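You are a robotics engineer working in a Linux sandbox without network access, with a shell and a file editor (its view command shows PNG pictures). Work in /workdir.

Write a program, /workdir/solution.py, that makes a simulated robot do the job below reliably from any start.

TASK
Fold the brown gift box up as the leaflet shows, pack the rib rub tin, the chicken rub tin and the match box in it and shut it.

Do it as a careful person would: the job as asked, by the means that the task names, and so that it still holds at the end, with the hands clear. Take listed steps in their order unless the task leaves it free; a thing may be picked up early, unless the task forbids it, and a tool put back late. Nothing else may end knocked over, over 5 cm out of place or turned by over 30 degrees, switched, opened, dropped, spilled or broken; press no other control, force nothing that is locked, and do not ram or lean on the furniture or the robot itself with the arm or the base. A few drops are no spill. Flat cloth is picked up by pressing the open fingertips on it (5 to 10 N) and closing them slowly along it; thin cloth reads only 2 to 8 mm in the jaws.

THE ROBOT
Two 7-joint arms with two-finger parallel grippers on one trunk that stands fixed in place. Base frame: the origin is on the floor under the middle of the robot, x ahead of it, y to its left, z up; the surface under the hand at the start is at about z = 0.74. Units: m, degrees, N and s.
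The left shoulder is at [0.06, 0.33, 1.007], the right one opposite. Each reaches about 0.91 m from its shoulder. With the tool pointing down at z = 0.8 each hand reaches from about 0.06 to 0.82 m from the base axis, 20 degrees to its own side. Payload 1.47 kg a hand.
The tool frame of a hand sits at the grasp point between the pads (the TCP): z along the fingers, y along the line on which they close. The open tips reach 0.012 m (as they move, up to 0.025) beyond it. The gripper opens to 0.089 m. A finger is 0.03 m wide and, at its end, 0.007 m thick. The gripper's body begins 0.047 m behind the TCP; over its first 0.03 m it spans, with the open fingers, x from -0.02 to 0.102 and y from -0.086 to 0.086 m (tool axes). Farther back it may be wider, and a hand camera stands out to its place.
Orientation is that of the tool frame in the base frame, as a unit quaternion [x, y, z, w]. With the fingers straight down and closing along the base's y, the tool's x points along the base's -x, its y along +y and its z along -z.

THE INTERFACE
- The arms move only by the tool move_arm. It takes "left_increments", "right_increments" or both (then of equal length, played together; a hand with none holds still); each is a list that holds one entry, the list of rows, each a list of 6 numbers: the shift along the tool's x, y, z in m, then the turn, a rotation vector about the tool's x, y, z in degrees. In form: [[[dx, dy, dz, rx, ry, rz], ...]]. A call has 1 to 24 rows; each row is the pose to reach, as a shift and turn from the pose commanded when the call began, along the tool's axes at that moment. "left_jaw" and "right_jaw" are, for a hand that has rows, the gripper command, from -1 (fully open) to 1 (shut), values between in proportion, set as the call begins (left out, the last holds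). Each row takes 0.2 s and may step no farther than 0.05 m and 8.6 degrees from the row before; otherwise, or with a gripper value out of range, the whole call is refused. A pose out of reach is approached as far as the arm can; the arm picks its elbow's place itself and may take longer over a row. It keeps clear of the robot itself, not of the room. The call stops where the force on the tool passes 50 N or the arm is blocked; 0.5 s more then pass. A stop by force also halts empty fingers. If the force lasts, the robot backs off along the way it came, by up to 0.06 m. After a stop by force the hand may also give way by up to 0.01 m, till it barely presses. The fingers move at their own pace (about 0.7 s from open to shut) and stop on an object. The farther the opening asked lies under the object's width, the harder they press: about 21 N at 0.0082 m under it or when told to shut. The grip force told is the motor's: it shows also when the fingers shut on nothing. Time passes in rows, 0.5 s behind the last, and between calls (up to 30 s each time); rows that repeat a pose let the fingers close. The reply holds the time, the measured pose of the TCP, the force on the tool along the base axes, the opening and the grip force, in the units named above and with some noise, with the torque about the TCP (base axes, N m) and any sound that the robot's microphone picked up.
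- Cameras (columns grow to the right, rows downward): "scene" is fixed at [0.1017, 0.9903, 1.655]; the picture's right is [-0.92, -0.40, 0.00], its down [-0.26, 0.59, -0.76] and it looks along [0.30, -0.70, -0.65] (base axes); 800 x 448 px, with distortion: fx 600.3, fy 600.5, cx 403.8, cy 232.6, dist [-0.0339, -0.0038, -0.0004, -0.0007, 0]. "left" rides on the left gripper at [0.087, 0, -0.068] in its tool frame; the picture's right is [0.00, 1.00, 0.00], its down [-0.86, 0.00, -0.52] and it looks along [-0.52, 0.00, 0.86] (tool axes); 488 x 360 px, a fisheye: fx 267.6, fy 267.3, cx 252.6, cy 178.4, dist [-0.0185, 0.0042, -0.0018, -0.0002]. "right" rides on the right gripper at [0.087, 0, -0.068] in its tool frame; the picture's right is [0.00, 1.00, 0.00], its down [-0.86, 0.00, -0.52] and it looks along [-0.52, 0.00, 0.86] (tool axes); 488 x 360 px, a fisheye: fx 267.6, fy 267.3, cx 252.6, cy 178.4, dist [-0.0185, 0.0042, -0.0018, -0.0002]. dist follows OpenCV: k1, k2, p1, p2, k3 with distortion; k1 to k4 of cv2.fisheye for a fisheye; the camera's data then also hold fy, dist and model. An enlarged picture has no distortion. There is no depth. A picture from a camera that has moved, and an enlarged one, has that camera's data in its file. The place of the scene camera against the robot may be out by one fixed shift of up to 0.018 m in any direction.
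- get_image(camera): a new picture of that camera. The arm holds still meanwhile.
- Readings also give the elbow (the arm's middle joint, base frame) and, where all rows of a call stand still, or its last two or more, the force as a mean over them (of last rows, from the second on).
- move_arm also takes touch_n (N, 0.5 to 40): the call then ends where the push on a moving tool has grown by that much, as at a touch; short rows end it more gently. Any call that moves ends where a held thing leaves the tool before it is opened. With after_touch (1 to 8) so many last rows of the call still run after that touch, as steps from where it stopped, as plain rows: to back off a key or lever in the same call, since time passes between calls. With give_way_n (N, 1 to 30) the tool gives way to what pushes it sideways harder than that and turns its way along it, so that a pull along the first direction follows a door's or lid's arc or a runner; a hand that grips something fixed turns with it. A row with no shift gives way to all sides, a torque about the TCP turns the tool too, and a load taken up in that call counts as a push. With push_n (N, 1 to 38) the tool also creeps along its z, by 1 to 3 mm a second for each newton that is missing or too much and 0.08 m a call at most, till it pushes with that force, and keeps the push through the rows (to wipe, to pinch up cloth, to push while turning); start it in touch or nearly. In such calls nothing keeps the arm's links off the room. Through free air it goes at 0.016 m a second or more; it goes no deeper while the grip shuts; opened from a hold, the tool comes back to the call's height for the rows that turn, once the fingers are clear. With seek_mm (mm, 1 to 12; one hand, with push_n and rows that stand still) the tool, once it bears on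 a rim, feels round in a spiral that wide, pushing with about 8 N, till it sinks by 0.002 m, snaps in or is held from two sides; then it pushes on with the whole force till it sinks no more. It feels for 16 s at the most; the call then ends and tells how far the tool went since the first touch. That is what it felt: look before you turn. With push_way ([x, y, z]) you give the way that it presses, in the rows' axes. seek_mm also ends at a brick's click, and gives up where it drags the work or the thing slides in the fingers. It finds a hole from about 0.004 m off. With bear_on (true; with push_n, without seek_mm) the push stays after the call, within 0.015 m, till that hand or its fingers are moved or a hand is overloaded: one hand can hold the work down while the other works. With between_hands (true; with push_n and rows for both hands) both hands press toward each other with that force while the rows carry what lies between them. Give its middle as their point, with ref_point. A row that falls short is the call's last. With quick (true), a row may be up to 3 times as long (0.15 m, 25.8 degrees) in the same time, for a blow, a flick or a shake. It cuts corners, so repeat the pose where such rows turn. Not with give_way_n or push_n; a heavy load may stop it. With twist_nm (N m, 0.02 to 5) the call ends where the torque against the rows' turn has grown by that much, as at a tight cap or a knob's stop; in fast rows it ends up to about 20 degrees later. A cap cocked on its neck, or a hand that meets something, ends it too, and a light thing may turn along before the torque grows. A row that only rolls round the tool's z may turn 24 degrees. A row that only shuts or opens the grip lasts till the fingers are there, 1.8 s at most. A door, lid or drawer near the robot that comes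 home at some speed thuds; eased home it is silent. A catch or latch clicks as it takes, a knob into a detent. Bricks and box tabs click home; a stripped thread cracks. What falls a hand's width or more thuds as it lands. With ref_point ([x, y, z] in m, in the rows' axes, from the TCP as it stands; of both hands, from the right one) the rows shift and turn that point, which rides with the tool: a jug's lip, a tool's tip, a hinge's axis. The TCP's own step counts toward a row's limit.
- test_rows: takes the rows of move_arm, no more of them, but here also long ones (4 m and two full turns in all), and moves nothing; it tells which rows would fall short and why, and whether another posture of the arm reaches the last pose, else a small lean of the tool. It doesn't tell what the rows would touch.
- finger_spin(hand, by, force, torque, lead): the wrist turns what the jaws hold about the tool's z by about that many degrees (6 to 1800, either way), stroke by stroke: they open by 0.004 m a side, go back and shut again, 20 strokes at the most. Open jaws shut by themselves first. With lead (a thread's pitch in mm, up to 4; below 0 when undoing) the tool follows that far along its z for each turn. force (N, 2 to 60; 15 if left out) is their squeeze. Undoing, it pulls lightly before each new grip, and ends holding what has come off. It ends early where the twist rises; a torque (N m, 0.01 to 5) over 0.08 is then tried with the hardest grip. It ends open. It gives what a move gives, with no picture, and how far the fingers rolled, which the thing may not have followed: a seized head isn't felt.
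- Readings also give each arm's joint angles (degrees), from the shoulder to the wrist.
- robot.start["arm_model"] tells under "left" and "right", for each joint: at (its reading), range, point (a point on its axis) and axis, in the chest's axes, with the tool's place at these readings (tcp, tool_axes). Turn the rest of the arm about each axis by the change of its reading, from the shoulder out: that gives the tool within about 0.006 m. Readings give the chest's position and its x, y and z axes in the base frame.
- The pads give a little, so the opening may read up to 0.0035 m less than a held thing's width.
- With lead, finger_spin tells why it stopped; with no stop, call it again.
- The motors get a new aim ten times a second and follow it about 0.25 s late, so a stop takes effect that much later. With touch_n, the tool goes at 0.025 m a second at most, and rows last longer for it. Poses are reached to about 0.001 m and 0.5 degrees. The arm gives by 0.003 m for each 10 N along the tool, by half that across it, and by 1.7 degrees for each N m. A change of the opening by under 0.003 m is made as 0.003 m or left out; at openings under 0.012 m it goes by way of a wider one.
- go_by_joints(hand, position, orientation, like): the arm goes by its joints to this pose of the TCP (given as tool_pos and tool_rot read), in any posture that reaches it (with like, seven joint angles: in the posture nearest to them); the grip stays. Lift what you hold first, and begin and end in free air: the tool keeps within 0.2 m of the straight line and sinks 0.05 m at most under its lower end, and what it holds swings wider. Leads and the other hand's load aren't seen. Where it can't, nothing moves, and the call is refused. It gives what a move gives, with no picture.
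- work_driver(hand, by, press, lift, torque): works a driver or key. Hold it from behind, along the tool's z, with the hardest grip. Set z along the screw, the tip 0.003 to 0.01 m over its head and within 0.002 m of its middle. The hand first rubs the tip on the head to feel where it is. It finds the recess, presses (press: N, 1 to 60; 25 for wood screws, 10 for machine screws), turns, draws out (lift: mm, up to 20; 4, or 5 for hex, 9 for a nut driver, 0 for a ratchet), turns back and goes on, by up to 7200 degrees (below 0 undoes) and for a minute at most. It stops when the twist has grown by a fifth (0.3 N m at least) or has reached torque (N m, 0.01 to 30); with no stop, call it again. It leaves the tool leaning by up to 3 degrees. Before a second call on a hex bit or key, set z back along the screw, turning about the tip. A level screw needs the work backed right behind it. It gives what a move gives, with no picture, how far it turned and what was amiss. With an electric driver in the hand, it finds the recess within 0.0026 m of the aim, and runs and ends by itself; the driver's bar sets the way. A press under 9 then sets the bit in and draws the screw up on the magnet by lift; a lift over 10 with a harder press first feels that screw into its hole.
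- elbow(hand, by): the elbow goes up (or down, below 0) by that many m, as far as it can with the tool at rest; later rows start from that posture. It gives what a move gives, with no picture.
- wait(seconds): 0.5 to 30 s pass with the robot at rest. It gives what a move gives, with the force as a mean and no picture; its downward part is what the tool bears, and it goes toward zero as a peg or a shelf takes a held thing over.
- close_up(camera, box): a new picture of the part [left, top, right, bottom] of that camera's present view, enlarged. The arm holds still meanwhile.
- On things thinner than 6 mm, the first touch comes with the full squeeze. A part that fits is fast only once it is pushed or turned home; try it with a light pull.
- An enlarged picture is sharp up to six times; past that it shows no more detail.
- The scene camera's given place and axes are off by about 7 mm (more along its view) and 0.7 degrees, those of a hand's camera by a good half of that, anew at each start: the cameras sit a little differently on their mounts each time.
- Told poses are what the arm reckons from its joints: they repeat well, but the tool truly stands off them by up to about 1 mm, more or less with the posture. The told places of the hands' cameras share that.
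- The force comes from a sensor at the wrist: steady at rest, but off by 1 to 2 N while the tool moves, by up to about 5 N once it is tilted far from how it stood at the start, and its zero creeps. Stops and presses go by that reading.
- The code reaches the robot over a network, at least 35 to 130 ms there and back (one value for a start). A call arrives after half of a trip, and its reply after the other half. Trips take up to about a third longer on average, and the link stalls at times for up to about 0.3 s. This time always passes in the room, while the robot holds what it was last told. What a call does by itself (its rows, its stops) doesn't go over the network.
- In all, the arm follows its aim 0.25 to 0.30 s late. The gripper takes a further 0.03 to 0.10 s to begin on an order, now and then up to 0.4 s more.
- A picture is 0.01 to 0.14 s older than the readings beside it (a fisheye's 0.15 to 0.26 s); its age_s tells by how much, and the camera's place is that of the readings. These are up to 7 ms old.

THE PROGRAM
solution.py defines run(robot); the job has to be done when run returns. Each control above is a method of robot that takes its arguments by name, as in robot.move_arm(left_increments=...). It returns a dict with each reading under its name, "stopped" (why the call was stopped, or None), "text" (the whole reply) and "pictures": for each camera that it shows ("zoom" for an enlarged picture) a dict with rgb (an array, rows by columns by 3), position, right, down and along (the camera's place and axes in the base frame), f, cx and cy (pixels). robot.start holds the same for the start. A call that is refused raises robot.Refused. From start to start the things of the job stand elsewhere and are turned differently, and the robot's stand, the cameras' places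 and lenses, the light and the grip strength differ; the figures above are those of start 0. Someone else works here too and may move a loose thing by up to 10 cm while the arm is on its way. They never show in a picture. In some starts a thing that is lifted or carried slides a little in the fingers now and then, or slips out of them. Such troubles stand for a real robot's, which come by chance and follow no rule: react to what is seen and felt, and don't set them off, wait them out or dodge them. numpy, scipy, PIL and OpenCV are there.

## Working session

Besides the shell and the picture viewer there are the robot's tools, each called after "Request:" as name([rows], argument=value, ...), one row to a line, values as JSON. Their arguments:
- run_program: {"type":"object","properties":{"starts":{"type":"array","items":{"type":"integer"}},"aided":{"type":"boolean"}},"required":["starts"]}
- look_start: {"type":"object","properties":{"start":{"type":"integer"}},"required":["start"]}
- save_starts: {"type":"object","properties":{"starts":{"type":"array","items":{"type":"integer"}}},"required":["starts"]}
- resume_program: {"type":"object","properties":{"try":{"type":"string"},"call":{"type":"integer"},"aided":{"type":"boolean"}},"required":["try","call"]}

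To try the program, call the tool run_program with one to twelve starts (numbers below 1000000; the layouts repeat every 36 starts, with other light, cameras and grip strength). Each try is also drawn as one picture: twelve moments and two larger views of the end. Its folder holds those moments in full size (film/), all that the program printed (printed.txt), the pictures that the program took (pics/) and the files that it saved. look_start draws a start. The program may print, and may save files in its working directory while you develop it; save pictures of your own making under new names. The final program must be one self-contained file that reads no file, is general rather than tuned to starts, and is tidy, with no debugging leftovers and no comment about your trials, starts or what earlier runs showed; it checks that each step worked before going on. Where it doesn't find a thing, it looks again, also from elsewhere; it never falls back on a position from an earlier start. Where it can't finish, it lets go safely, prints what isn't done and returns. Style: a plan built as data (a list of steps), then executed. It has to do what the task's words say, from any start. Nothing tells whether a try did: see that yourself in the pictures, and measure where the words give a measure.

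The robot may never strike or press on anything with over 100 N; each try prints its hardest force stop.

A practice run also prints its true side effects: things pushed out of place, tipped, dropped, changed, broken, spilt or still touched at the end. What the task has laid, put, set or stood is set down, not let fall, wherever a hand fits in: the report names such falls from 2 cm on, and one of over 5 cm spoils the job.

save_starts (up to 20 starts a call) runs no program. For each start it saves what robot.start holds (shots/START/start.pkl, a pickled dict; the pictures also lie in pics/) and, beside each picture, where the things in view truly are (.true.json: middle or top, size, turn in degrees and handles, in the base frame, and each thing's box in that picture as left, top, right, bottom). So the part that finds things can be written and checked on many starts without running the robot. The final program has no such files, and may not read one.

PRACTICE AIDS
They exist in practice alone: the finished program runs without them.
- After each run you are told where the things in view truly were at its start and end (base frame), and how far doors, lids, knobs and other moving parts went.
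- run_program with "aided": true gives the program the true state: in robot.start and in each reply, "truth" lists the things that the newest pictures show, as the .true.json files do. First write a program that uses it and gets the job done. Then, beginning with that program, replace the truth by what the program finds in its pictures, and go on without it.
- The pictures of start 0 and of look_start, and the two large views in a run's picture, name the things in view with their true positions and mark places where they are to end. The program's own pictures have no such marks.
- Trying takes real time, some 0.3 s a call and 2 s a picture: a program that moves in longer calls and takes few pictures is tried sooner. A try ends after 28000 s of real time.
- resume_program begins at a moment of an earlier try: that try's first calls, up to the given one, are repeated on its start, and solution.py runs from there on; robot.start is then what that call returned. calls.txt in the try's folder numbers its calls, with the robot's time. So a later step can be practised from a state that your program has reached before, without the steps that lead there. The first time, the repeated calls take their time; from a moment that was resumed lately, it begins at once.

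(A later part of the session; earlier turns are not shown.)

View /tmp/mont_073.png

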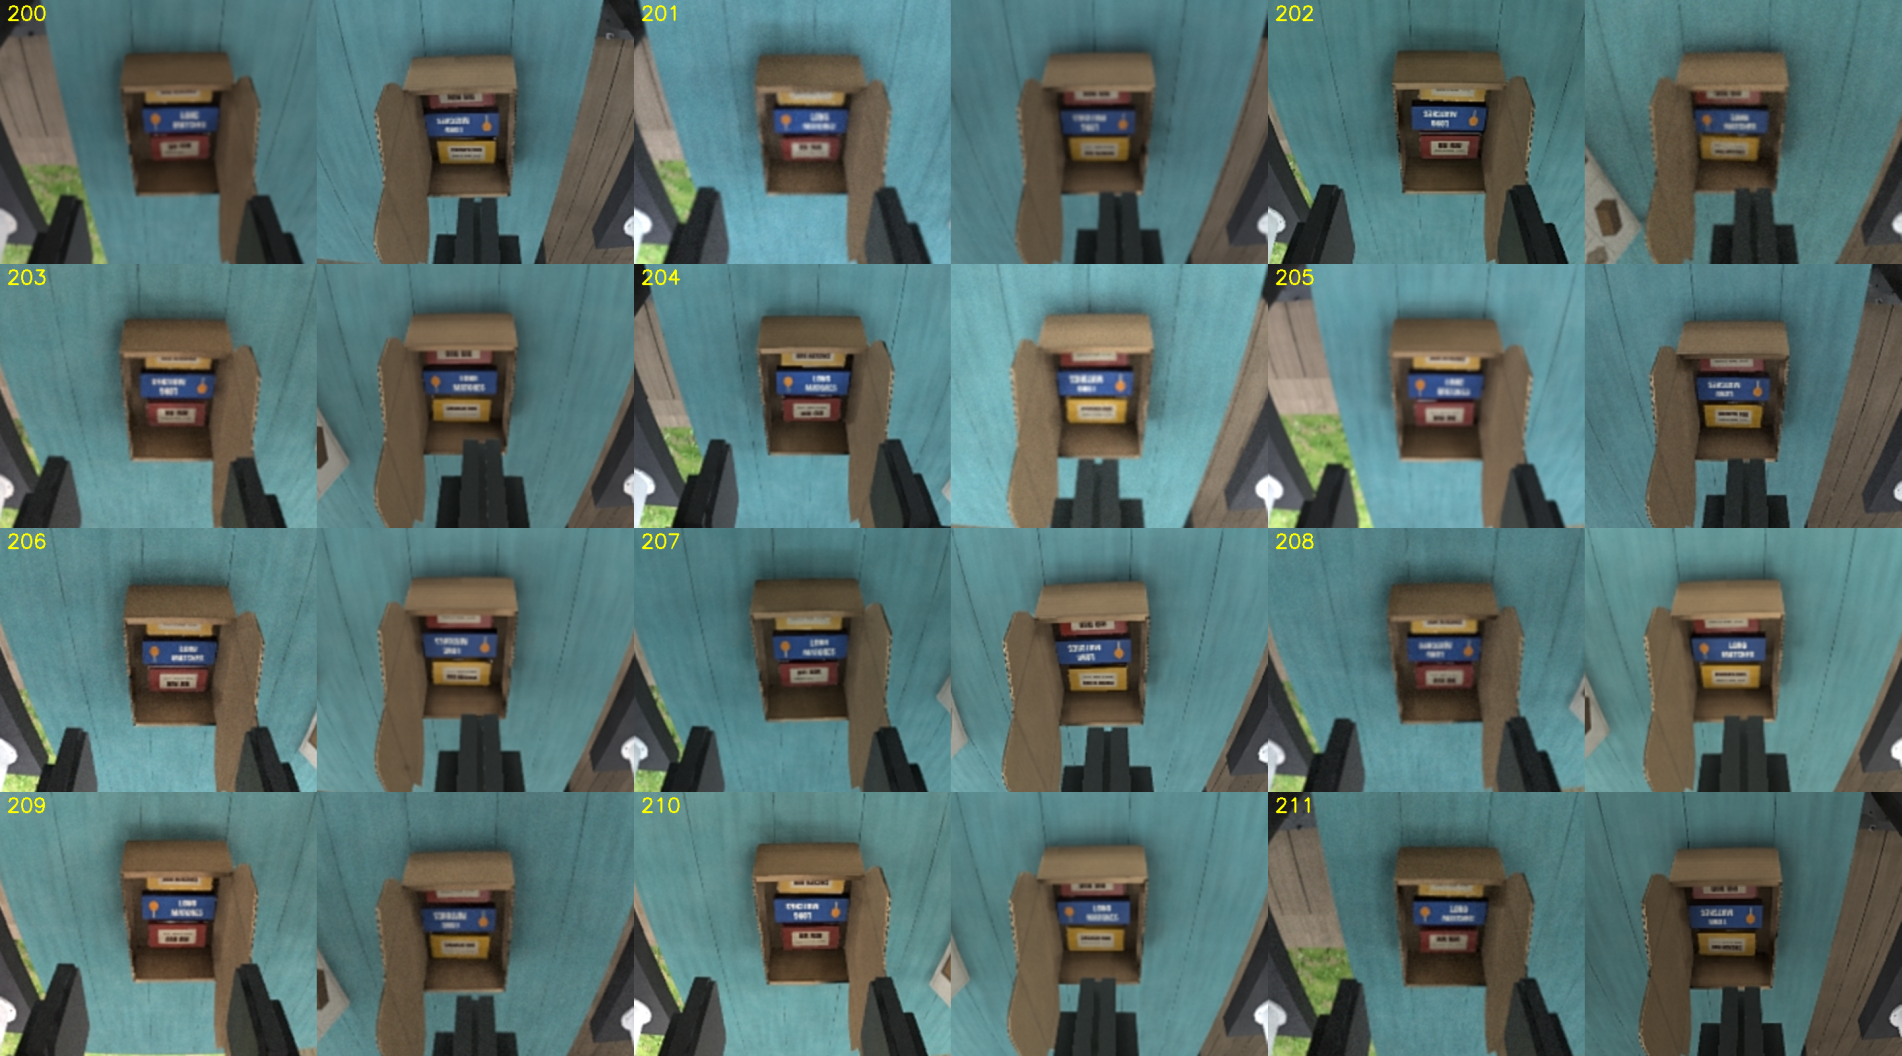

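Request:
run_program(starts=[212,213,214,215,216,217,218,219,220,221,222,223])

```text
start 212: the program ran to its end; ended at 677 s after 397 calls; force stops 0; side effects: none; picture: runs/074_start212/film.png
truly, at the start (base frame, m): brown gift box middle [0.544, -0.023, 0.741], turned -16.0 degrees; rib rub tin middle [0.315, -0.391, 0.748], turned 85.0 degrees; brown gift box inside top [0.545, -0.019, 0.743], turned -16.0 degrees; chicken rub tin middle [0.618, -0.315, 0.748], turned -6.0 degrees; match box middle [0.436, 0.378, 0.748], turned 11.0 degrees; brown gift box left back ear middle [0.443, 0.113, 0.741], turned to 0.0 degrees (shut 90.0, open 0.0); brown gift box left lid wing middle [0.483, 0.209, 0.741], turned to 0.0 degrees (shut 90.0, open 0.0); brown gift box left outer wall middle [0.405, 0.018, 0.741], turned to 0.0 degrees (shut 90.0, open 0.0); brown gift box left wall top middle [0.367, 0.029, 0.741], turned to 0.0 degrees (shut 90.0, open 0.0); brown gift box back wall middle [0.573, 0.076, 0.741], turned to -0.0 degrees (shut 90.0, open 0.0); brown gift box left inner wall middle [0.329, 0.04, 0.741], turned to 0.0 degrees (shut 90.0, open 0.0); brown gift box front wall middle [0.515, -0.122, 0.741], turned to 0.0 degrees (shut 90.0, open 0.0); brown gift box lid middle [0.602, 0.173, 0.741], turned to 0.0 degrees (shut 90.0, open 0.0); brown gift box right front ear middle [0.645, -0.159, 0.741], turned to -0.0 degrees (shut 90.0, open 0.0); brown gift box left front ear middle [0.386, -0.083, 0.741], turned to -0.0 degrees (shut 90.0, open 0.0); brown gift box tuck flap middle [0.629, 0.267, 0.741], turned to -0.0 degrees (shut 90.0, open 0.0)
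truly, at the end (base frame, m): brown gift box right wall top middle [0.473, -0.106, 0.815], turned to 86.8 degrees (shut 90.0, open 0.0); brown gift box left wall top middle [0.474, 0.105, 0.815], turned to 86.8 degrees (shut 90.0, open 0.0); brown gift box right outer wall middle [0.473, -0.109, 0.778], turned to 89.6 degrees (shut 90.0, open 0.0); brown gift box right lid wing middle [0.473, -0.098, 0.786], turned to 89.2 degrees (shut 90.0, open 0.0); brown gift box left outer wall middle [0.474, 0.108, 0.778], turned to 89.6 degrees (shut 90.0, open 0.0); brown gift box left lid wing middle [0.474, 0.097, 0.786], turned to 89.2 degrees (shut 90.0, open 0.0); brown gift box right inner wall middle [0.473, -0.102, 0.779], turned to 92.7 degrees (shut 90.0, open 0.0); brown gift box left inner wall middle [0.474, 0.101, 0.779], turned to 92.6 degrees (shut 90.0, open 0.0); brown gift box front wall middle [0.406, 0.0, 0.778], turned to 89.3 degrees (shut 90.0, open 0.0); brown gift box tuck flap middle [0.409, 0.0, 0.779], turned to 89.6 degrees (shut 90.0, open 0.0); brown gift box lid middle [0.474, 0.0, 0.813], turned to 90.1 degrees (shut 90.0, open 0.0); brown gift box back wall middle [0.539, -0.001, 0.778], turned to 91.0 degrees (shut 90.0, open 0.0)
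truly, parts that move: brown gift box left back ear turns from 90 (shut) to 0 (open) degrees: 0 at the start, -4.1 to 164.8 on the way, 89.6 at the end; brown gift box left lid wing turns from 90 (shut) to 0 (open) degrees: 0 at the start, 0 to 163.1 on the way, 89.2 at the end; brown gift box left outer wall turns from 90 (shut) to 0 (open) degrees: 0 at the start, 0 to 90.3 on the way, 89.6 at the end; brown gift box left wall top turns from 90 (shut) to 0 (open) degrees: 0 at the start, 0 to 99.6 on the way, 86.8 at the end; brown gift box back wall turns from 90 (shut) to 0 (open) degrees: -0 at the start, -0 to 91.1 on the way, 91 at the end; brown gift box left inner wall turns from 90 (shut) to 0 (open) degrees: 0 at the start, 0 to 109.2 on the way, 92.6 at the end; brown gift box front wall turns from 90 (shut) to 0 (open) degrees: 0 at the start, 0 to 91 on the way, 89.3 at the end; brown gift box lid turns from 90 (shut) to 0 (open) degrees: 0 at the start, -5.4 to 90.1 on the way, 90.1 at the end
The box is folded, packed and shut.

start 213: the program ran to its end; ended at 595 s after 366 calls; force stops 0; side effects: none; picture: runs/074_start213/film.png
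truly, at the start (base frame, m): brown gift box middle [0.479, 0.104, 0.741], turned -100.0 degrees; rib rub tin middle [0.508, -0.349, 0.748], turned 159.0 degrees; brown gift box inside top [0.483, 0.103, 0.743], turned -100.0 degrees; chicken rub tin middle [0.773, -0.156, 0.748], turned 118.0 degrees; match box middle [0.74, 0.345, 0.748], turned 96.0 degrees; brown gift box right inner wall middle [0.439, -0.117, 0.741], turned to 0.0 degrees (shut 90.0, open 0.0); brown gift box right wall top middle [0.446, -0.078, 0.741], turned to 0.0 degrees (shut 90.0, open 0.0); brown gift box right outer wall middle [0.453, -0.039, 0.741], turned to -0.0 degrees (shut 90.0, open 0.0); brown gift box left front ear middle [0.403, 0.255, 0.741], turned to -0.0 degrees (shut 90.0, open 0.0); brown gift box front wall middle [0.378, 0.122, 0.741], turned to 0.0 degrees (shut 90.0, open 0.0); brown gift box left outer wall middle [0.505, 0.246, 0.741], turned to 0.0 degrees (shut 90.0, open 0.0); brown gift box right front ear middle [0.355, -0.011, 0.741], turned to -0.0 degrees (shut 90.0, open 0.0); brown gift box right back ear middle [0.555, -0.047, 0.741], turned to 0.0 degrees (shut 90.0, open 0.0); brown gift box left wall top middle [0.512, 0.285, 0.741], turned to 0.0 degrees (shut 90.0, open 0.0); brown gift box left inner wall middle [0.519, 0.324, 0.741], turned to 0.0 degrees (shut 90.0, open 0.0); brown gift box left back ear middle [0.603, 0.218, 0.741], turned to 0.0 degrees (shut 90.0, open 0.0)
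truly, at the end (base frame, m): brown gift box left wall top middle [0.475, 0.106, 0.815], turned to 87.4 degrees (shut 90.0, open 0.0); brown gift box right wall top middle [0.474, -0.104, 0.815], turned to 87.3 degrees (shut 90.0, open 0.0); brown gift box left lid wing middle [0.475, 0.098, 0.786], turned to 89.2 degrees (shut 90.0, open 0.0); brown gift box left outer wall middle [0.475, 0.109, 0.778], turned to 89.6 degrees (shut 90.0, open 0.0); brown gift box right lid wing middle [0.474, -0.096, 0.786], turned to 89.2 degrees (shut 90.0, open 0.0); brown gift box right outer wall middle [0.474, -0.108, 0.778], turned to 89.6 degrees (shut 90.0, open 0.0); brown gift box left inner wall middle [0.475, 0.102, 0.779], turned to 92.1 degrees (shut 90.0, open 0.0); brown gift box right inner wall middle [0.474, -0.1, 0.779], turned to 92.2 degrees (shut 90.0, open 0.0); brown gift box tuck flap middle [0.41, 0.001, 0.78], turned to 90.0 degrees (shut 90.0, open 0.0); brown gift box front wall middle [0.407, 0.001, 0.778], turned to 89.3 degrees (shut 90.0, open 0.0); brown gift box lid middle [0.475, 0.001, 0.814], turned to 89.7 degrees (shut 90.0, open 0.0); brown gift box back wall middle [0.54, 0.0, 0.778], turned to 91.0 degrees (shut 90.0, open 0.0)
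truly, parts that move: brown gift box right inner wall turns from 90 (shut) to 0 (open) degrees: 0 at the start, 0 to 109.3 on the way, 92.2 at the end; brown gift box right wall top turns from 90 (shut) to 0 (open) degrees: 0 at the start, 0 to 99.8 on the way, 87.3 at the end; brown gift box right outer wall turns from 90 (shut) to 0 (open) degrees: -0 at the start, -0 to 90.3 on the way, 89.6 at the end; brown gift box left front ear turns from 90 (shut) to 0 (open) degrees: -0 at the start, -1 to 172 on the way, 89.6 at the end; brown gift box front wall turns from 90 (shut) to 0 (open) degrees: 0 at the start, 0 to 91.1 on the way, 89.3 at the end; brown gift box left outer wall turns from 90 (shut) to 0 (open) degrees: 0 at the start, 0 to 90.3 on the way, 89.6 at the end; brown gift box right front ear turns from 90 (shut) to 0 (open) degrees: -0 at the start, -1 to 172 on the way, 89.6 at the end; brown gift box right back ear turns from 90 (shut) to 0 (open) degrees: 0 at the start, -0.9 to 170.2 on the way, 89.6 at the end
Could not pack the match box: the left hand lost its hold.
The box is folded, packed and shut.

start 214: the program ran to its end; ended at 665 s after 407 calls; force stops 0; side effects: none; picture: runs/074_start214/film.png
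truly, at the start (base frame, m): brown gift box middle [0.441, 0.02, 0.741], turned 159.0 degrees; rib rub tin middle [0.298, -0.416, 0.748], turned -151.0 degrees; brown gift box inside top [0.439, 0.016, 0.743], turned 159.0 degrees; chicken rub tin middle [0.54, -0.464, 0.748], turned -118.0 degrees; match box middle [0.401, 0.269, 0.748], turned 171.0 degrees; brown gift box left lid wing middle [0.485, -0.216, 0.741], turned to 0.0 degrees (shut 90.0, open 0.0); brown gift box front wall middle [0.477, 0.116, 0.741], turned to 0.0 degrees (shut 90.0, open 0.0); brown gift box right front ear middle [0.35, 0.162, 0.741], turned to -0.0 degrees (shut 90.0, open 0.0); brown gift box tuck flap middle [0.335, -0.263, 0.741], turned to -0.0 degrees (shut 90.0, open 0.0); brown gift box right outer wall middle [0.305, 0.071, 0.741], turned to -0.0 degrees (shut 90.0, open 0.0); brown gift box left front ear middle [0.603, 0.068, 0.741], turned to -0.0 degrees (shut 90.0, open 0.0); brown gift box left back ear middle [0.531, -0.123, 0.741], turned to 0.0 degrees (shut 90.0, open 0.0); brown gift box lid middle [0.369, -0.172, 0.741], turned to 0.0 degrees (shut 90.0, open 0.0); brown gift box right wall top middle [0.268, 0.085, 0.741], turned to 0.0 degrees (shut 90.0, open 0.0); brown gift box left outer wall middle [0.576, -0.031, 0.741], turned to 0.0 degrees (shut 90.0, open 0.0); brown gift box back wall middle [0.404, -0.077, 0.741], turned to -0.0 degrees (shut 90.0, open 0.0)
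truly, at the end (base frame, m): brown gift box left wall top middle [0.474, 0.106, 0.815], turned to 87.1 degrees (shut 90.0, open 0.0); brown gift box right wall top middle [0.475, -0.104, 0.815], turned to 87.9 degrees (shut 90.0, open 0.0); brown gift box left outer wall middle [0.474, 0.11, 0.778], turned to 89.6 degrees (shut 90.0, open 0.0); brown gift box left lid wing middle [0.474, 0.099, 0.786], turned to 89.2 degrees (shut 90.0, open 0.0); brown gift box left inner wall middle [0.474, 0.103, 0.779], turned to 92.3 degrees (shut 90.0, open 0.0); brown gift box right outer wall middle [0.475, -0.107, 0.778], turned to 89.6 degrees (shut 90.0, open 0.0); brown gift box right lid wing middle [0.475, -0.096, 0.786], turned to 89.2 degrees (shut 90.0, open 0.0); brown gift box front wall middle [0.408, 0.001, 0.778], turned to 89.3 degrees (shut 90.0, open 0.0); brown gift box lid middle [0.475, 0.001, 0.813], turned to 90.0 degrees (shut 90.0, open 0.0)
truly, parts that move: brown gift box left lid wing turns from 90 (shut) to 0 (open) degrees: 0 at the start, -0.3 to 164.9 on the way, 89.2 at the end; brown gift box front wall turns from 90 (shut) to 0 (open) degrees: 0 at the start, 0 to 90.7 on the way, 89.3 at the end; brown gift box right front ear turns from 90 (shut) to 0 (open) degrees: -0 at the start, -1 to 172 on the way, 89.6 at the end; brown gift box tuck flap turns from 90 (shut) to 0 (open) degrees: -0 at the start, -1.5 to 108 on the way, 89.7 at the end; brown gift box right outer wall turns from 90 (shut) to 0 (open) degrees: -0 at the start, -0 to 90.3 on the way, 89.6 at the end; brown gift box left front ear turns from 90 (shut) to 0 (open) degrees: -0 at the start, -1 to 172 on the way, 89.6 at the end; brown gift box left back ear turns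 from 90 (shut) to 0 (open) degrees: 0 at the start, -5.4 to 163.9 on the way, 89.6 at the end; brown gift box lid turns from 90 (shut) to 0 (open) degrees: 0 at the start, -6.4 to 90 on the way, 90 at the end
Could not pack the chicken rub tin: the right hand lost its hold.
The box is folded, packed and shut.

start 215: the program ran to its end; ended at 608 s after 355 calls; force stops 0; side effects: none; picture: runs/074_start215/film.png
truly, at the start (base frame, m): brown gift box middle [0.449, -0.031, 0.741], turned -65.0 degrees; rib rub tin middle [0.414, -0.402, 0.748], turned 9.0 degrees; brown gift box inside top [0.452, -0.029, 0.743], turned -65.0 degrees; chicken rub tin middle [0.728, -0.189, 0.748], turned -170.0 degrees; match box middle [0.488, 0.343, 0.748], turned -29.0 degrees; brown gift box left wall top middle [0.372, 0.138, 0.741], turned to 0.0 degrees (shut 90.0, open 0.0); brown gift box left back ear middle [0.485, 0.135, 0.741], turned to 0.0 degrees (shut 90.0, open 0.0); brown gift box left inner wall middle [0.355, 0.173, 0.741], turned to 0.0 degrees (shut 90.0, open 0.0); brown gift box left outer wall middle [0.388, 0.101, 0.741], turned to 0.0 degrees (shut 90.0, open 0.0); brown gift box left lid wing middle [0.583, 0.168, 0.741], turned to 0.0 degrees (shut 90.0, open 0.0); brown gift box right front ear middle [0.412, -0.196, 0.741], turned to -0.0 degrees (shut 90.0, open 0.0); brown gift box left front ear middle [0.3, 0.05, 0.741], turned to -0.0 degrees (shut 90.0, open 0.0); brown gift box back wall middle [0.542, 0.012, 0.741], turned to -0.0 degrees (shut 90.0, open 0.0); brown gift box right outer wall middle [0.509, -0.162, 0.741], turned to -0.0 degrees (shut 90.0, open 0.0); brown gift box right wall top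 middle [0.526, -0.199, 0.741], turned to 0.0 degrees (shut 90.0, open 0.0); brown gift box right inner wall middle [0.542, -0.234, 0.741], turned to 0.0 degrees (shut 90.0, open 0.0)
truly, at the end (base frame, m): brown gift box left wall top middle [0.479, 0.107, 0.815], turned to 87.9 degrees (shut 90.0, open 0.0); brown gift box right wall top middle [0.477, -0.103, 0.815], turned to 86.7 degrees (shut 90.0, open 0.0); brown gift box left outer wall middle [0.479, 0.11, 0.778], turned to 89.6 degrees (shut 90.0, open 0.0); brown gift box left lid wing middle [0.479, 0.099, 0.786], turned to 89.2 degrees (shut 90.0, open 0.0); brown gift box right outer wall middle [0.477, -0.107, 0.778], turned to 89.6 degrees (shut 90.0, open 0.0); brown gift box right lid wing middle [0.477, -0.096, 0.785], turned to 89.2 degrees (shut 90.0, open 0.0); brown gift box left inner wall middle [0.479, 0.103, 0.779], turned to 91.5 degrees (shut 90.0, open 0.0); brown gift box right inner wall middle [0.477, -0.1, 0.779], turned to 92.8 degrees (shut 90.0, open 0.0); brown gift box front wall middle [0.411, 0.002, 0.778], turned to 89.3 degrees (shut 90.0, open 0.0); brown gift box lid middle [0.478, 0.002, 0.813], turned to 90.3 degrees (shut 90.0, open 0.0); brown gift box back wall middle [0.544, 0.001, 0.778], turned to 91.0 degrees (shut 90.0, open 0.0)
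truly, parts that move: brown gift box left wall top turns from 90 (shut) to 0 (open) degrees: 0 at the start, 0 to 99.7 on the way, 87.9 at the end; brown gift box left back ear turns from 90 (shut) to 0 (open) degrees: 0 at the start, -5 to 167.2 on the way, 89.6 at the end; brown gift box left inner wall turns from 90 (shut) to 0 (open) degrees: 0 at the start, 0 to 109.2 on the way, 91.5 at the end; brown gift box left outer wall turns from 90 (shut) to 0 (open) degrees: 0 at the start, 0 to 90.3 on the way, 89.6 at the end; brown gift box left lid wing turns from 90 (shut) to 0 (open) degrees: 0 at the start, -0.4 to 164 on the way, 89.2 at the end; brown gift box right front ear turns from 90 (shut) to 0 (open) degrees: -0 at the start, -1 to 172 on the way, 89.6 at the end; brown gift box left front ear turns from 90 (shut) to 0 (open) degrees: -0 at the start, -1 to 172 on the way, 89.6 at the end; brown gift box back wall turns from 90 (shut) to 0 (open) degrees: -0 at the start, -0 to 91.1 on the way, 91 at the end
The box is folded, packed and shut.

start 216: the program ran to its end; ended at 599 s after 362 calls; force stops 0; side effects: none; picture: runs/074_start216/film.png
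truly, at the start (base frame, m): brown gift box middle [0.483, -0.002, 0.741], turned -140.0 degrees; rib rub tin middle [0.418, -0.337, 0.748], turned 33.0 degrees; brown gift box inside top [0.486, -0.005, 0.743], turned -140.0 degrees; chicken rub tin middle [0.599, -0.381, 0.748], turned 115.0 degrees; match box middle [0.425, 0.39, 0.748], turned -25.0 degrees; brown gift box right lid wing middle [0.518, -0.239, 0.741], turned to 0.0 degrees (shut 90.0, open 0.0); brown gift box right back ear middle [0.444, -0.166, 0.741], turned to 0.0 degrees (shut 90.0, open 0.0); brown gift box front wall middle [0.417, 0.077, 0.741], turned to 0.0 degrees (shut 90.0, open 0.0); brown gift box left front ear middle [0.522, 0.163, 0.741], turned to -0.0 degrees (shut 90.0, open 0.0); brown gift box lid middle [0.614, -0.159, 0.741], turned to 0.0 degrees (shut 90.0, open 0.0); brown gift box back wall middle [0.549, -0.081, 0.741], turned to -0.0 degrees (shut 90.0, open 0.0); brown gift box right outer wall middle [0.372, -0.094, 0.741], turned to 0.0 degrees (shut 90.0, open 0.0); brown gift box right wall top middle [0.341, -0.12, 0.741], turned to 0.0 degrees (shut 90.0, open 0.0); brown gift box left outer wall middle [0.595, 0.091, 0.741], turned to 0.0 degrees (shut 90.0, open 0.0); brown gift box tuck flap middle [0.676, -0.234, 0.741], turned to -0.0 degrees (shut 90.0, open 0.0); brown gift box right inner wall middle [0.311, -0.145, 0.741], turned to 0.0 degrees (shut 90.0, open 0.0)
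truly, at the end (base frame, m): brown gift box left wall top middle [0.477, 0.106, 0.815], turned to 87.1 degrees (shut 90.0, open 0.0); brown gift box right wall top middle [0.477, -0.105, 0.815], turned to 86.8 degrees (shut 90.0, open 0.0); brown gift box left outer wall middle [0.477, 0.109, 0.778], turned to 89.6 degrees (shut 90.0, open 0.0); brown gift box left lid wing middle [0.477, 0.098, 0.786], turned to 89.2 degrees (shut 90.0, open 0.0); brown gift box right outer wall middle [0.477, -0.108, 0.778], turned to 89.6 degrees (shut 90.0, open 0.0); brown gift box right lid wing middle [0.478, -0.097, 0.786], turned to 89.2 degrees (shut 90.0, open 0.0); brown gift box left inner wall middle [0.477, 0.102, 0.779], turned to 92.3 degrees (shut 90.0, open 0.0); brown gift box right inner wall middle [0.477, -0.101, 0.779], turned to 92.6 degrees (shut 90.0, open 0.0); brown gift box front wall middle [0.41, 0.0, 0.778], turned to 89.3 degrees (shut 90.0, open 0.0); brown gift box tuck flap middle [0.413, 0.0, 0.779], turned to 89.5 degrees (shut 90.0, open 0.0); brown gift box lid middle [0.477, 0.0, 0.813], turned to 90.2 degrees (shut 90.0, open 0.0); brown gift box back wall middle [0.543, 0.001, 0.778], turned to 91.0 degrees (shut 90.0, open 0.0)
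truly, parts that move: brown gift box right lid wing turns from 90 (shut) to 0 (open) degrees: 0 at the start, 0 to 166.8 on the way, 89.2 at the end; brown gift box right back ear turns from 90 (shut) to 0 (open) degrees: 0 at the start, -1 to 168.5 on the way, 89.6 at the end; brown gift box front wall turns from 90 (shut) to 0 (open) degrees: 0 at the start, 0 to 91.2 on the way, 89.3 at the end; brown gift box left front ear turns from 90 (shut) to 0 (open) degrees: -0 at the start, -1 to 172 on the way, 89.6 at the end; brown gift box lid turns from 90 (shut) to 0 (open) degrees: 0 at the start, -6.8 to 90.2 on the way, 90.2 at the end; brown gift box back wall turns from 90 (shut) to 0 (open) degrees: -0 at the start, -0 to 91.1 on the way, 91 at the end; brown gift box right outer wall turns from 90 (shut) to 0 (open) degrees: 0 at the start, 0 to 90.3 on the way, 89.6 at the end; brown gift box right wall top turns from 90 (shut) to 0 (open) degrees: 0 at the start, 0 to 99.7 on the way, 86.8 at the end
Could not bring the blank to the table's edge: the right hand did not get hold of the rib rub tin.
The box is folded, packed and shut.

start 217: the program ran to its end; ended at 572 s after 335 calls; force stops 0; side effects: none; picture: runs/074_start217/film.png
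truly, at the start (base frame, m): brown gift box middle [0.435, 0.002, 0.741], turned -80.0 degrees; rib rub tin middle [0.33, -0.274, 0.748], turned -91.0 degrees; brown gift box inside top [0.439, 0.003, 0.743], turned -80.0 degrees; chicken rub tin middle [0.622, -0.393, 0.748], turned 39.0 degrees; match box middle [0.426, 0.383, 0.748], turned -29.0 degrees; brown gift box left back ear middle [0.513, 0.152, 0.741], turned to 0.0 degrees (shut 90.0, open 0.0); brown gift box left outer wall middle [0.411, 0.145, 0.741], turned to 0.0 degrees (shut 90.0, open 0.0); brown gift box right inner wall middle [0.473, -0.219, 0.741], turned to 0.0 degrees (shut 90.0, open 0.0); brown gift box left wall top middle [0.404, 0.184, 0.741], turned to 0.0 degrees (shut 90.0, open 0.0); brown gift box right wall top middle [0.466, -0.18, 0.741], turned to 0.0 degrees (shut 90.0, open 0.0); brown gift box right front ear middle [0.357, -0.148, 0.741], turned to -0.0 degrees (shut 90.0, open 0.0); brown gift box back wall middle [0.537, 0.019, 0.741], turned to -0.0 degrees (shut 90.0, open 0.0); brown gift box right outer wall middle [0.459, -0.141, 0.741], turned to -0.0 degrees (shut 90.0, open 0.0); brown gift box left lid wing middle [0.616, 0.159, 0.741], turned to 0.0 degrees (shut 90.0, open 0.0); brown gift box left inner wall middle [0.397, 0.223, 0.741], turned to 0.0 degrees (shut 90.0, open 0.0); brown gift box lid middle [0.637, 0.036, 0.741], turned to -0.0 degrees (shut 90.0, open 0.0)
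truly, at the end (base frame, m): brown gift box left wall top middle [0.475, 0.106, 0.815], turned to 87.2 degrees (shut 90.0, open 0.0); brown gift box right wall top middle [0.475, -0.105, 0.815], turned to 86.8 degrees (shut 90.0, open 0.0); brown gift box left outer wall middle [0.475, 0.109, 0.778], turned to 89.6 degrees (shut 90.0, open 0.0); brown gift box left lid wing middle [0.475, 0.098, 0.786], turned to 89.2 degrees (shut 90.0, open 0.0); brown gift box right outer wall middle [0.475, -0.108, 0.778], turned to 89.6 degrees (shut 90.0, open 0.0); brown gift box right lid wing middle [0.475, -0.097, 0.785], turned to 89.2 degrees (shut 90.0, open 0.0); brown gift box left inner wall middle [0.475, 0.102, 0.779], turned to 92.2 degrees (shut 90.0, open 0.0); brown gift box right inner wall middle [0.475, -0.101, 0.779], turned to 92.6 degrees (shut 90.0, open 0.0); brown gift box front wall middle [0.408, 0.0, 0.778], turned to 89.3 degrees (shut 90.0, open 0.0); brown gift box lid middle [0.475, 0.0, 0.813], turned to 90.2 degrees (shut 90.0, open 0.0)
truly, parts that move: brown gift box left back ear turns from 90 (shut) to 0 (open) degrees: 0 at the start, -4.4 to 165.2 on the way, 89.6 at the end; brown gift box left outer wall turns from 90 (shut) to 0 (open) degrees: 0 at the start, 0 to 90.3 on the way, 89.6 at the end; brown gift box right inner wall turns from 90 (shut) to 0 (open) degrees: 0 at the start, 0 to 109 on the way, 92.6 at the end; brown gift box left wall top turns from 90 (shut) to 0 (open) degrees: 0 at the start, 0 to 99.6 on the way, 87.2 at the end; brown gift box right wall top turns from 90 (shut) to 0 (open) degrees: 0 at the start, 0 to 99.5 on the way, 86.8 at the end; brown gift box right front ear turns from 90 (shut) to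 0 (open) degrees: -0 at the start, -1 to 172 on the way, 89.6 at the end; brown gift box back wall turns from 90 (shut) to 0 (open) degrees: -0 at the start, -0 to 91.1 on the way, 91 at the end; brown gift box right outer wall turns from 90 (shut) to 0 (open) degrees: -0 at the start, -0.7 to 90.3 on the way, 89.6 at the end
The box is folded, packed and shut.

start 218: the program ran to its end; ended at 578 s after 359 calls; force stops 0; side effects: none; picture: runs/074_start218/film.png
truly, at the start (base frame, m): brown gift box middle [0.535, -0.001, 0.741], turned -152.0 degrees; rib rub tin middle [0.447, -0.421, 0.748], turned 140.0 degrees; brown gift box inside top [0.537, -0.004, 0.743], turned -152.0 degrees; chicken rub tin middle [0.661, -0.411, 0.748], turned 159.0 degrees; match box middle [0.428, 0.262, 0.748], turned 93.0 degrees; brown gift box front wall middle [0.488, 0.09, 0.741], turned to 0.0 degrees (shut 90.0, open 0.0); brown gift box right front ear middle [0.369, 0.027, 0.741], turned to -0.0 degrees (shut 90.0, open 0.0); brown gift box right lid wing middle [0.521, -0.24, 0.741], turned to 0.0 degrees (shut 90.0, open 0.0); brown gift box left front ear middle [0.608, 0.152, 0.741], turned to -0.0 degrees (shut 90.0, open 0.0); brown gift box right outer wall middle [0.407, -0.068, 0.741], turned to 0.0 degrees (shut 90.0, open 0.0); brown gift box right back ear middle [0.463, -0.153, 0.741], turned to 0.0 degrees (shut 90.0, open 0.0); brown gift box right wall top middle [0.372, -0.087, 0.741], turned to 0.0 degrees (shut 90.0, open 0.0); brown gift box left outer wall middle [0.664, 0.067, 0.741], turned to 0.0 degrees (shut 90.0, open 0.0); brown gift box back wall middle [0.583, -0.092, 0.741], turned to -0.0 degrees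 (shut 90.0, open 0.0); brown gift box right inner wall middle [0.337, -0.105, 0.741], turned to 0.0 degrees (shut 90.0, open 0.0); brown gift box left wall top middle [0.699, 0.086, 0.741], turned to 0.0 degrees (shut 90.0, open 0.0)
truly, at the end (base frame, m): brown gift box left wall top middle [0.476, 0.106, 0.815], turned to 86.1 degrees (shut 90.0, open 0.0); brown gift box right wall top middle [0.475, -0.104, 0.815], turned to 87.2 degrees (shut 90.0, open 0.0); brown gift box left lid wing middle [0.476, 0.099, 0.786], turned to 89.2 degrees (shut 90.0, open 0.0); brown gift box left outer wall middle [0.476, 0.11, 0.778], turned to 89.6 degrees (shut 90.0, open 0.0); brown gift box right lid wing middle [0.475, -0.096, 0.786], turned to 89.2 degrees (shut 90.0, open 0.0); brown gift box right outer wall middle [0.475, -0.107, 0.778], turned to 89.6 degrees (shut 90.0, open 0.0); brown gift box right inner wall middle [0.475, -0.1, 0.779], turned to 92.2 degrees (shut 90.0, open 0.0); brown gift box tuck flap middle [0.411, 0.002, 0.78], turned to 89.9 degrees (shut 90.0, open 0.0); brown gift box front wall middle [0.408, 0.002, 0.778], turned to 89.3 degrees (shut 90.0, open 0.0); brown gift box lid middle [0.476, 0.001, 0.814], turned to 89.8 degrees (shut 90.0, open 0.0); brown gift box back wall middle [0.541, 0.001, 0.778], turned to 91.0 degrees (shut 90.0, open 0.0)
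truly, parts that move: brown gift box front wall turns from 90 (shut) to 0 (open) degrees: 0 at the start, 0 to 90.7 on the way, 89.3 at the end; brown gift box right front ear turns from 90 (shut) to 0 (open) degrees: -0 at the start, -1 to 172 on the way, 89.6 at the end; brown gift box right lid wing turns from 90 (shut) to 0 (open) degrees: 0 at the start, 0 to 168.6 on the way, 89.2 at the end; brown gift box left front ear turns from 90 (shut) to 0 (open) degrees: -0 at the start, -1 to 172 on the way, 89.6 at the end; brown gift box right outer wall turns from 90 (shut) to 0 (open) degrees: 0 at the start, 0 to 90.3 on the way, 89.6 at the end; brown gift box right back ear turns from 90 (shut) to 0 (open) degrees: 0 at the start, -1 to 170.6 on the way, 89.6 at the end; brown gift box right wall top turns from 90 (shut) to 0 (open) degrees: 0 at the start, 0 to 99.6 on the way, 87.2 at the end; brown gift box left outer wall turns from 90 (shut) to 0 (open) degrees: 0 at the start, 0 to 90.3 on the way, 89.6 at the end
Could not bring the blank to the table's edge: the left hand did not get hold of the match box.
The box is folded, packed and shut.

start 219: the program ran to its end; ended at 535 s after 316 calls; force stops 0; side effects: none; picture: runs/074_start219/film.png
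truly, at the start (base frame, m): brown gift box middle [0.422, -0.059, 0.741], turned -87.0 degrees; rib rub tin middle [0.383, -0.409, 0.748], turned -69.0 degrees; brown gift box inside top [0.426, -0.059, 0.743], turned -87.0 degrees; chicken rub tin middle [0.543, -0.552, 0.748], turned 22.0 degrees; match box middle [0.578, 0.212, 0.748], turned -114.0 degrees; brown gift box back wall middle [0.525, -0.054, 0.741], turned to -0.0 degrees (shut 90.0, open 0.0); brown gift box left back ear middle [0.517, 0.081, 0.741], turned to 0.0 degrees (shut 90.0, open 0.0); brown gift box left outer wall middle [0.415, 0.086, 0.741], turned to 0.0 degrees (shut 90.0, open 0.0); brown gift box left wall top middle [0.413, 0.126, 0.741], turned to 0.0 degrees (shut 90.0, open 0.0); brown gift box front wall middle [0.32, -0.064, 0.741], turned to 0.0 degrees (shut 90.0, open 0.0); brown gift box left front ear middle [0.314, 0.071, 0.741], turned to -0.0 degrees (shut 90.0, open 0.0); brown gift box lid middle [0.627, -0.048, 0.741], turned to -0.0 degrees (shut 90.0, open 0.0); brown gift box left lid wing middle [0.621, 0.076, 0.741], turned to 0.0 degrees (shut 90.0, open 0.0); brown gift box left inner wall middle [0.411, 0.165, 0.741], turned to 0.0 degrees (shut 90.0, open 0.0); brown gift box right inner wall middle [0.434, -0.283, 0.741], turned to 0.0 degrees (shut 90.0, open 0.0); brown gift box right back ear middle [0.531, -0.189, 0.741], turned to 0.0 degrees (shut 90.0, open 0.0)
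truly, at the end (base frame, m): brown gift box middle [0.473, 0.0, 0.741], turned -91.0 degrees; brown gift box right wall top middle [0.472, -0.105, 0.815], turned to 87.2 degrees (shut 90.0, open 0.0); brown gift box left wall top middle [0.474, 0.105, 0.815], turned to 86.7 degrees (shut 90.0, open 0.0); brown gift box right outer wall middle [0.472, -0.108, 0.778], turned to 89.6 degrees (shut 90.0, open 0.0); brown gift box right lid wing middle [0.472, -0.097, 0.786], turned to 89.2 degrees (shut 90.0, open 0.0); brown gift box left outer wall middle [0.474, 0.109, 0.778], turned to 89.6 degrees (shut 90.0, open 0.0); brown gift box left lid wing middle [0.474, 0.098, 0.786], turned to 89.2 degrees (shut 90.0, open 0.0); brown gift box right inner wall middle [0.472, -0.101, 0.779], turned to 92.2 degrees (shut 90.0, open 0.0); brown gift box left inner wall middle [0.474, 0.102, 0.779], turned to 92.8 degrees (shut 90.0, open 0.0); brown gift box front wall middle [0.406, 0.001, 0.778], turned to 89.2 degrees (shut 90.0, open 0.0); brown gift box lid middle [0.473, 0.0, 0.813], turned to 90.2 degrees (shut 90.0, open 0.0); brown gift box back wall middle [0.539, 0.0, 0.778], turned to 91.0 degrees (shut 90.0, open 0.0)
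truly, parts that move: brown gift box back wall turns from 90 (shut) to 0 (open) degrees: -0 at the start, -0 to 91.1 on the way, 91 at the end; brown gift box left back ear turns from 90 (shut) to 0 (open) degrees: 0 at the start, -4.8 to 164.3 on the way, 89.6 at the end; brown gift box left outer wall turns from 90 (shut) to 0 (open) degrees: 0 at the start, 0 to 90.3 on the way, 89.6 at the end; brown gift box left wall top turns from 90 (shut) to 0 (open) degrees: 0 at the start, 0 to 99.6 on the way, 86.7 at the end; brown gift box front wall turns from 90 (shut) to 0 (open) degrees: 0 at the start, 0 to 90.7 on the way, 89.2 at the end; brown gift box left front ear turns from 90 (shut) to 0 (open) degrees: -0 at the start, -1 to 172 on the way, 89.6 at the end; brown gift box lid turns from 90 (shut) to 0 (open) degrees: -0 at the start, -5.9 to 90.2 on the way, 90.2 at the end; brown gift box left lid wing turns from 90 (shut) to 0 (open) degrees: 0 at the start, -0.5 to 164.3 on the way, 89.2 at the end
The box is folded, packed and shut.

start 220: the program ran to its end; ended at 616 s after 370 calls; force stops 1, the hardest at 50 N; side effects: none; picture: runs/074_start220/film.png
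truly, at the start (base frame, m): brown gift box middle [0.516, 0.046, 0.741], turned -55.0 degrees; rib rub tin middle [0.584, -0.22, 0.748], turned -42.0 degrees; brown gift box inside top [0.52, 0.049, 0.743], turned -55.0 degrees; chicken rub tin middle [0.396, -0.325, 0.748], turned 138.0 degrees; match box middle [0.628, 0.412, 0.748], turned -75.0 degrees; brown gift box left outer wall middle [0.432, 0.165, 0.741], turned to 0.0 degrees (shut 90.0, open 0.0); brown gift box left wall top middle [0.409, 0.197, 0.741], turned to 0.0 degrees (shut 90.0, open 0.0); brown gift box left inner wall middle [0.387, 0.229, 0.741], turned to 0.0 degrees (shut 90.0, open 0.0); brown gift box right front ear middle [0.512, -0.123, 0.741], turned to -0.0 degrees (shut 90.0, open 0.0); brown gift box left back ear middle [0.521, 0.215, 0.741], turned to 0.0 degrees (shut 90.0, open 0.0); brown gift box left front ear middle [0.355, 0.098, 0.741], turned to -0.0 degrees (shut 90.0, open 0.0); brown gift box front wall middle [0.433, -0.013, 0.741], turned to 0.0 degrees (shut 90.0, open 0.0); brown gift box right outer wall middle [0.6, -0.072, 0.741], turned to -0.0 degrees (shut 90.0, open 0.0); brown gift box back wall middle [0.6, 0.106, 0.741], turned to -0.0 degrees (shut 90.0, open 0.0); brown gift box right wall top middle [0.623, -0.104, 0.741], turned to 0.0 degrees (shut 90.0, open 0.0); brown gift box left lid wing middle [0.612, 0.267, 0.741], turned to 0.0 degrees (shut 90.0, open 0.0)
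truly, at the end (base frame, m): brown gift box right wall top middle [0.473, -0.106, 0.815], turned to 88.2 degrees (shut 90.0, open 0.0); brown gift box left wall top middle [0.476, 0.105, 0.815], turned to 87.6 degrees (shut 90.0, open 0.0); brown gift box right outer wall middle [0.473, -0.109, 0.778], turned to 89.6 degrees (shut 90.0, open 0.0); brown gift box right lid wing middle [0.473, -0.098, 0.786], turned to 89.2 degrees (shut 90.0, open 0.0); brown gift box left outer wall middle [0.476, 0.108, 0.778], turned to 89.6 degrees (shut 90.0, open 0.0); brown gift box left lid wing middle [0.476, 0.097, 0.786], turned to 89.2 degrees (shut 90.0, open 0.0); brown gift box right inner wall middle [0.473, -0.102, 0.779], turned to 91.3 degrees (shut 90.0, open 0.0); brown gift box left inner wall middle [0.476, 0.101, 0.779], turned to 91.8 degrees (shut 90.0, open 0.0); brown gift box front wall middle [0.407, 0.0, 0.778], turned to 89.3 degrees (shut 90.0, open 0.0); brown gift box tuck flap middle [0.41, 0.0, 0.779], turned to 89.6 degrees (shut 90.0, open 0.0); brown gift box lid middle [0.475, 0.0, 0.813], turned to 90.0 degrees (shut 90.0, open 0.0); brown gift box back wall middle [0.54, -0.001, 0.778], turned to 91.0 degrees (shut 90.0, open 0.0)
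truly, parts that move: brown gift box left outer wall turns from 90 (shut) to 0 (open) degrees: 0 at the start, 0 to 90.3 on the way, 89.6 at the end; brown gift box left wall top turns from 90 (shut) to 0 (open) degrees: 0 at the start, 0 to 99.6 on the way, 87.6 at the end; brown gift box left inner wall turns from 90 (shut) to 0 (open) degrees: 0 at the start, 0 to 109.4 on the way, 91.8 at the end; brown gift box right front ear turns from 90 (shut) to 0 (open) degrees: -0 at the start, -1 to 172 on the way, 89.6 at the end; brown gift box left back ear turns from 90 (shut) to 0 (open) degrees: 0 at the start, -5.7 to 165.2 on the way, 89.6 at the end; brown gift box left front ear turns from 90 (shut) to 0 (open) degrees: -0 at the start, -1 to 172 on the way, 89.6 at the end; brown gift box front wall turns from 90 (shut) to 0 (open) degrees: 0 at the start, 0 to 90.9 on the way, 89.3 at the end; brown gift box right outer wall turns from 90 (shut) to 0 (open) degrees: -0 at the start, -0 to 90.3 on the way, 89.6 at the end
Could not raise the front wall: the arm was stopped in row 1 (left hand): the force on the tool passed its limit at 50 N (the readings are from after the stop); the commanded pose is now the measured one.
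The box is folded, packed and shut.

start 221: the program ran to its end; ended at 566 s after 345 calls; force stops 0; side effects: none; picture: runs/074_start221/film.png
truly, at the start (base frame, m): brown gift box middle [0.528, 0.037, 0.741], turned -82.0 degrees; rib rub tin middle [0.526, -0.37, 0.748], turned -146.0 degrees; brown gift box inside top [0.532, 0.038, 0.743], turned -82.0 degrees; chicken rub tin middle [0.729, -0.28, 0.748], turned 25.0 degrees; match box middle [0.596, 0.402, 0.748], turned 142.0 degrees; brown gift box left wall top middle [0.502, 0.22, 0.741], turned to 0.0 degrees (shut 90.0, open 0.0); brown gift box left inner wall middle [0.497, 0.259, 0.741], turned to 0.0 degrees (shut 90.0, open 0.0); brown gift box left outer wall middle [0.508, 0.181, 0.741], turned to 0.0 degrees (shut 90.0, open 0.0); brown gift box left front ear middle [0.409, 0.157, 0.741], turned to -0.0 degrees (shut 90.0, open 0.0); brown gift box left back ear middle [0.61, 0.185, 0.741], turned to 0.0 degrees (shut 90.0, open 0.0); brown gift box right front ear middle [0.446, -0.111, 0.741], turned to -0.0 degrees (shut 90.0, open 0.0); brown gift box right inner wall middle [0.56, -0.185, 0.741], turned to 0.0 degrees (shut 90.0, open 0.0); brown gift box right wall top middle [0.554, -0.146, 0.741], turned to 0.0 degrees (shut 90.0, open 0.0); brown gift box right outer wall middle [0.549, -0.106, 0.741], turned to 0.0 degrees (shut 90.0, open 0.0); brown gift box front wall middle [0.426, 0.023, 0.741], turned to 0.0 degrees (shut 90.0, open 0.0); brown gift box back wall middle [0.63, 0.052, 0.741], turned to -0.0 degrees (shut 90.0, open 0.0)
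truly, at the end (base frame, m): brown gift box left wall top middle [0.478, 0.106, 0.815], turned to 87.3 degrees (shut 90.0, open 0.0); brown gift box right wall top middle [0.477, -0.105, 0.815], turned to 86.5 degrees (shut 90.0, open 0.0); brown gift box left outer wall middle [0.478, 0.109, 0.778], turned to 89.6 degrees (shut 90.0, open 0.0); brown gift box left lid wing middle [0.478, 0.098, 0.786], turned to 89.2 degrees (shut 90.0, open 0.0); brown gift box right outer wall middle [0.477, -0.108, 0.778], turned to 89.6 degrees (shut 90.0, open 0.0); brown gift box right lid wing middle [0.477, -0.097, 0.786], turned to 89.5 degrees (shut 90.0, open 0.0); brown gift box left inner wall middle [0.478, 0.102, 0.779], turned to 92.1 degrees (shut 90.0, open 0.0); brown gift box right inner wall middle [0.477, -0.101, 0.779], turned to 93.0 degrees (shut 90.0, open 0.0); brown gift box front wall middle [0.411, 0.001, 0.778], turned to 89.3 degrees (shut 90.0, open 0.0); brown gift box lid middle [0.478, 0.001, 0.813], turned to 90.0 degrees (shut 90.0, open 0.0); brown gift box back wall middle [0.543, 0.001, 0.778], turned to 91.0 degrees (shut 90.0, open 0.0)
truly, parts that move: brown gift box left wall top turns from 90 (shut) to 0 (open) degrees: 0 at the start, 0 to 99.6 on the way, 87.3 at the end; brown gift box left inner wall turns from 90 (shut) to 0 (open) degrees: 0 at the start, 0 to 109.8 on the way, 92.1 at the end; brown gift box left outer wall turns from 90 (shut) to 0 (open) degrees: 0 at the start, 0 to 90.3 on the way, 89.6 at the end; brown gift box left front ear turns from 90 (shut) to 0 (open) degrees: -0 at the start, -1.1 to 172 on the way, 89.6 at the end; brown gift box left back ear turns from 90 (shut) to 0 (open) degrees: 0 at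 the start, -5 to 166.2 on the way, 89.6 at the end; brown gift box right front ear turns from 90 (shut) to 0 (open) degrees: -0 at the start, -1.1 to 172 on the way, 89.6 at the end; brown gift box right inner wall turns from 90 (shut) to 0 (open) degrees: 0 at the start, 0 to 108 on the way, 93 at the end; brown gift box right wall top turns from 90 (shut) to 0 (open) degrees: 0 at the start, 0 to 99.5 on the way, 86.5 at the end
Could not pack the rib rub tin: the right hand lost its hold.
The box is folded, packed and shut.

start 222: the program ran to its end; ended at 591 s after 348 calls; force stops 0; side effects: none; picture: runs/074_start222/film.png
truly, at the start (base frame, m): brown gift box middle [0.557, 0.025, 0.741], turned -157.0 degrees; rib rub tin middle [0.383, -0.391, 0.748], turned 154.0 degrees; brown gift box inside top [0.559, 0.021, 0.743], turned -157.0 degrees; chicken rub tin middle [0.544, -0.382, 0.748], turned -116.0 degrees; match box middle [0.522, 0.406, 0.748], turned -168.0 degrees; brown gift box right lid wing middle [0.522, -0.212, 0.741], turned to 0.0 degrees (shut 90.0, open 0.0); brown gift box lid middle [0.636, -0.164, 0.741], turned to 0.0 degrees (shut 90.0, open 0.0); brown gift box tuck flap middle [0.674, -0.254, 0.741], turned to -0.0 degrees (shut 90.0, open 0.0); brown gift box right back ear middle [0.472, -0.121, 0.741], turned to 0.0 degrees (shut 90.0, open 0.0); brown gift box back wall middle [0.597, -0.07, 0.741], turned to -0.0 degrees (shut 90.0, open 0.0); brown gift box front wall middle [0.518, 0.12, 0.741], turned to 0.0 degrees (shut 90.0, open 0.0); brown gift box right front ear middle [0.394, 0.067, 0.741], turned to -0.0 degrees (shut 90.0, open 0.0); brown gift box right outer wall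 middle [0.424, -0.031, 0.741], turned to 0.0 degrees (shut 90.0, open 0.0); brown gift box right wall top middle [0.387, -0.046, 0.741], turned to 0.0 degrees (shut 90.0, open 0.0); brown gift box left lid wing middle [0.752, -0.116, 0.741], turned to 0.0 degrees (shut 90.0, open 0.0); brown gift box right inner wall middle [0.351, -0.062, 0.741], turned to 0.0 degrees (shut 90.0, open 0.0)
truly, at the end (base frame, m): brown gift box middle [0.473, -0.002, 0.741], turned -90.0 degrees; brown gift box right wall top middle [0.473, -0.107, 0.815], turned to 88.3 degrees (shut 90.0, open 0.0); brown gift box left wall top middle [0.473, 0.103, 0.815], turned to 87.0 degrees (shut 90.0, open 0.0); brown gift box right outer wall middle [0.473, -0.111, 0.778], turned to 89.6 degrees (shut 90.0, open 0.0); brown gift box right lid wing middle [0.473, -0.099, 0.785], turned to 89.2 degrees (shut 90.0, open 0.0); brown gift box left outer wall middle [0.473, 0.107, 0.778], turned to 89.6 degrees (shut 90.0, open 0.0); brown gift box left lid wing middle [0.473, 0.095, 0.785], turned to 89.2 degrees (shut 90.0, open 0.0); brown gift box right inner wall middle [0.473, -0.103, 0.779], turned to 91.2 degrees (shut 90.0, open 0.0); brown gift box left inner wall middle [0.473, 0.099, 0.779], turned to 92.4 degrees (shut 90.0, open 0.0); brown gift box front wall middle [0.406, -0.002, 0.778], turned to 89.2 degrees (shut 90.0, open 0.0); brown gift box lid middle [0.473, -0.002, 0.813], turned to 90.3 degrees (shut 90.0, open 0.0); brown gift box back wall middle [0.539, -0.002, 0.778], turned to 91.0 degrees (shut 90.0, open 0.0)
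truly, parts that move: brown gift box right lid wing turns from 90 (shut) to 0 (open) degrees: 0 at the start, 0 to 171.8 on the way, 89.2 at the end; brown gift box lid turns from 90 (shut) to 0 (open) degrees: 0 at the start, -6 to 90.3 on the way, 90.3 at the end; brown gift box tuck flap turns from 90 (shut) to 0 (open) degrees: -0 at the start, -0.3 to 107.2 on the way, 89.4 at the end; brown gift box right back ear turns from 90 (shut) to 0 (open) degrees: 0 at the start, -1 to 167.7 on the way, 89.6 at the end; brown gift box back wall turns from 90 (shut) to 0 (open) degrees: -0 at the start, -0 to 91.1 on the way, 91 at the end; brown gift box front wall turns from 90 (shut) to 0 (open) degrees: 0 at the start, 0 to 91 on the way, 89.2 at the end; brown gift box right front ear turns from 90 (shut) to 0 (open) degrees: -0 at the start, -1 to 172 on the way, 89.6 at the end; brown gift box right outer wall turns from 90 (shut) to 0 (open) degrees: 0 at the start, -1.4 to 90.3 on the way, 89.6 at the end
The box is folded, packed and shut.

start 223: the program ran to its end; ended at 581 s after 348 calls; force stops 0; side effects: none; picture: runs/074_start223/film.png
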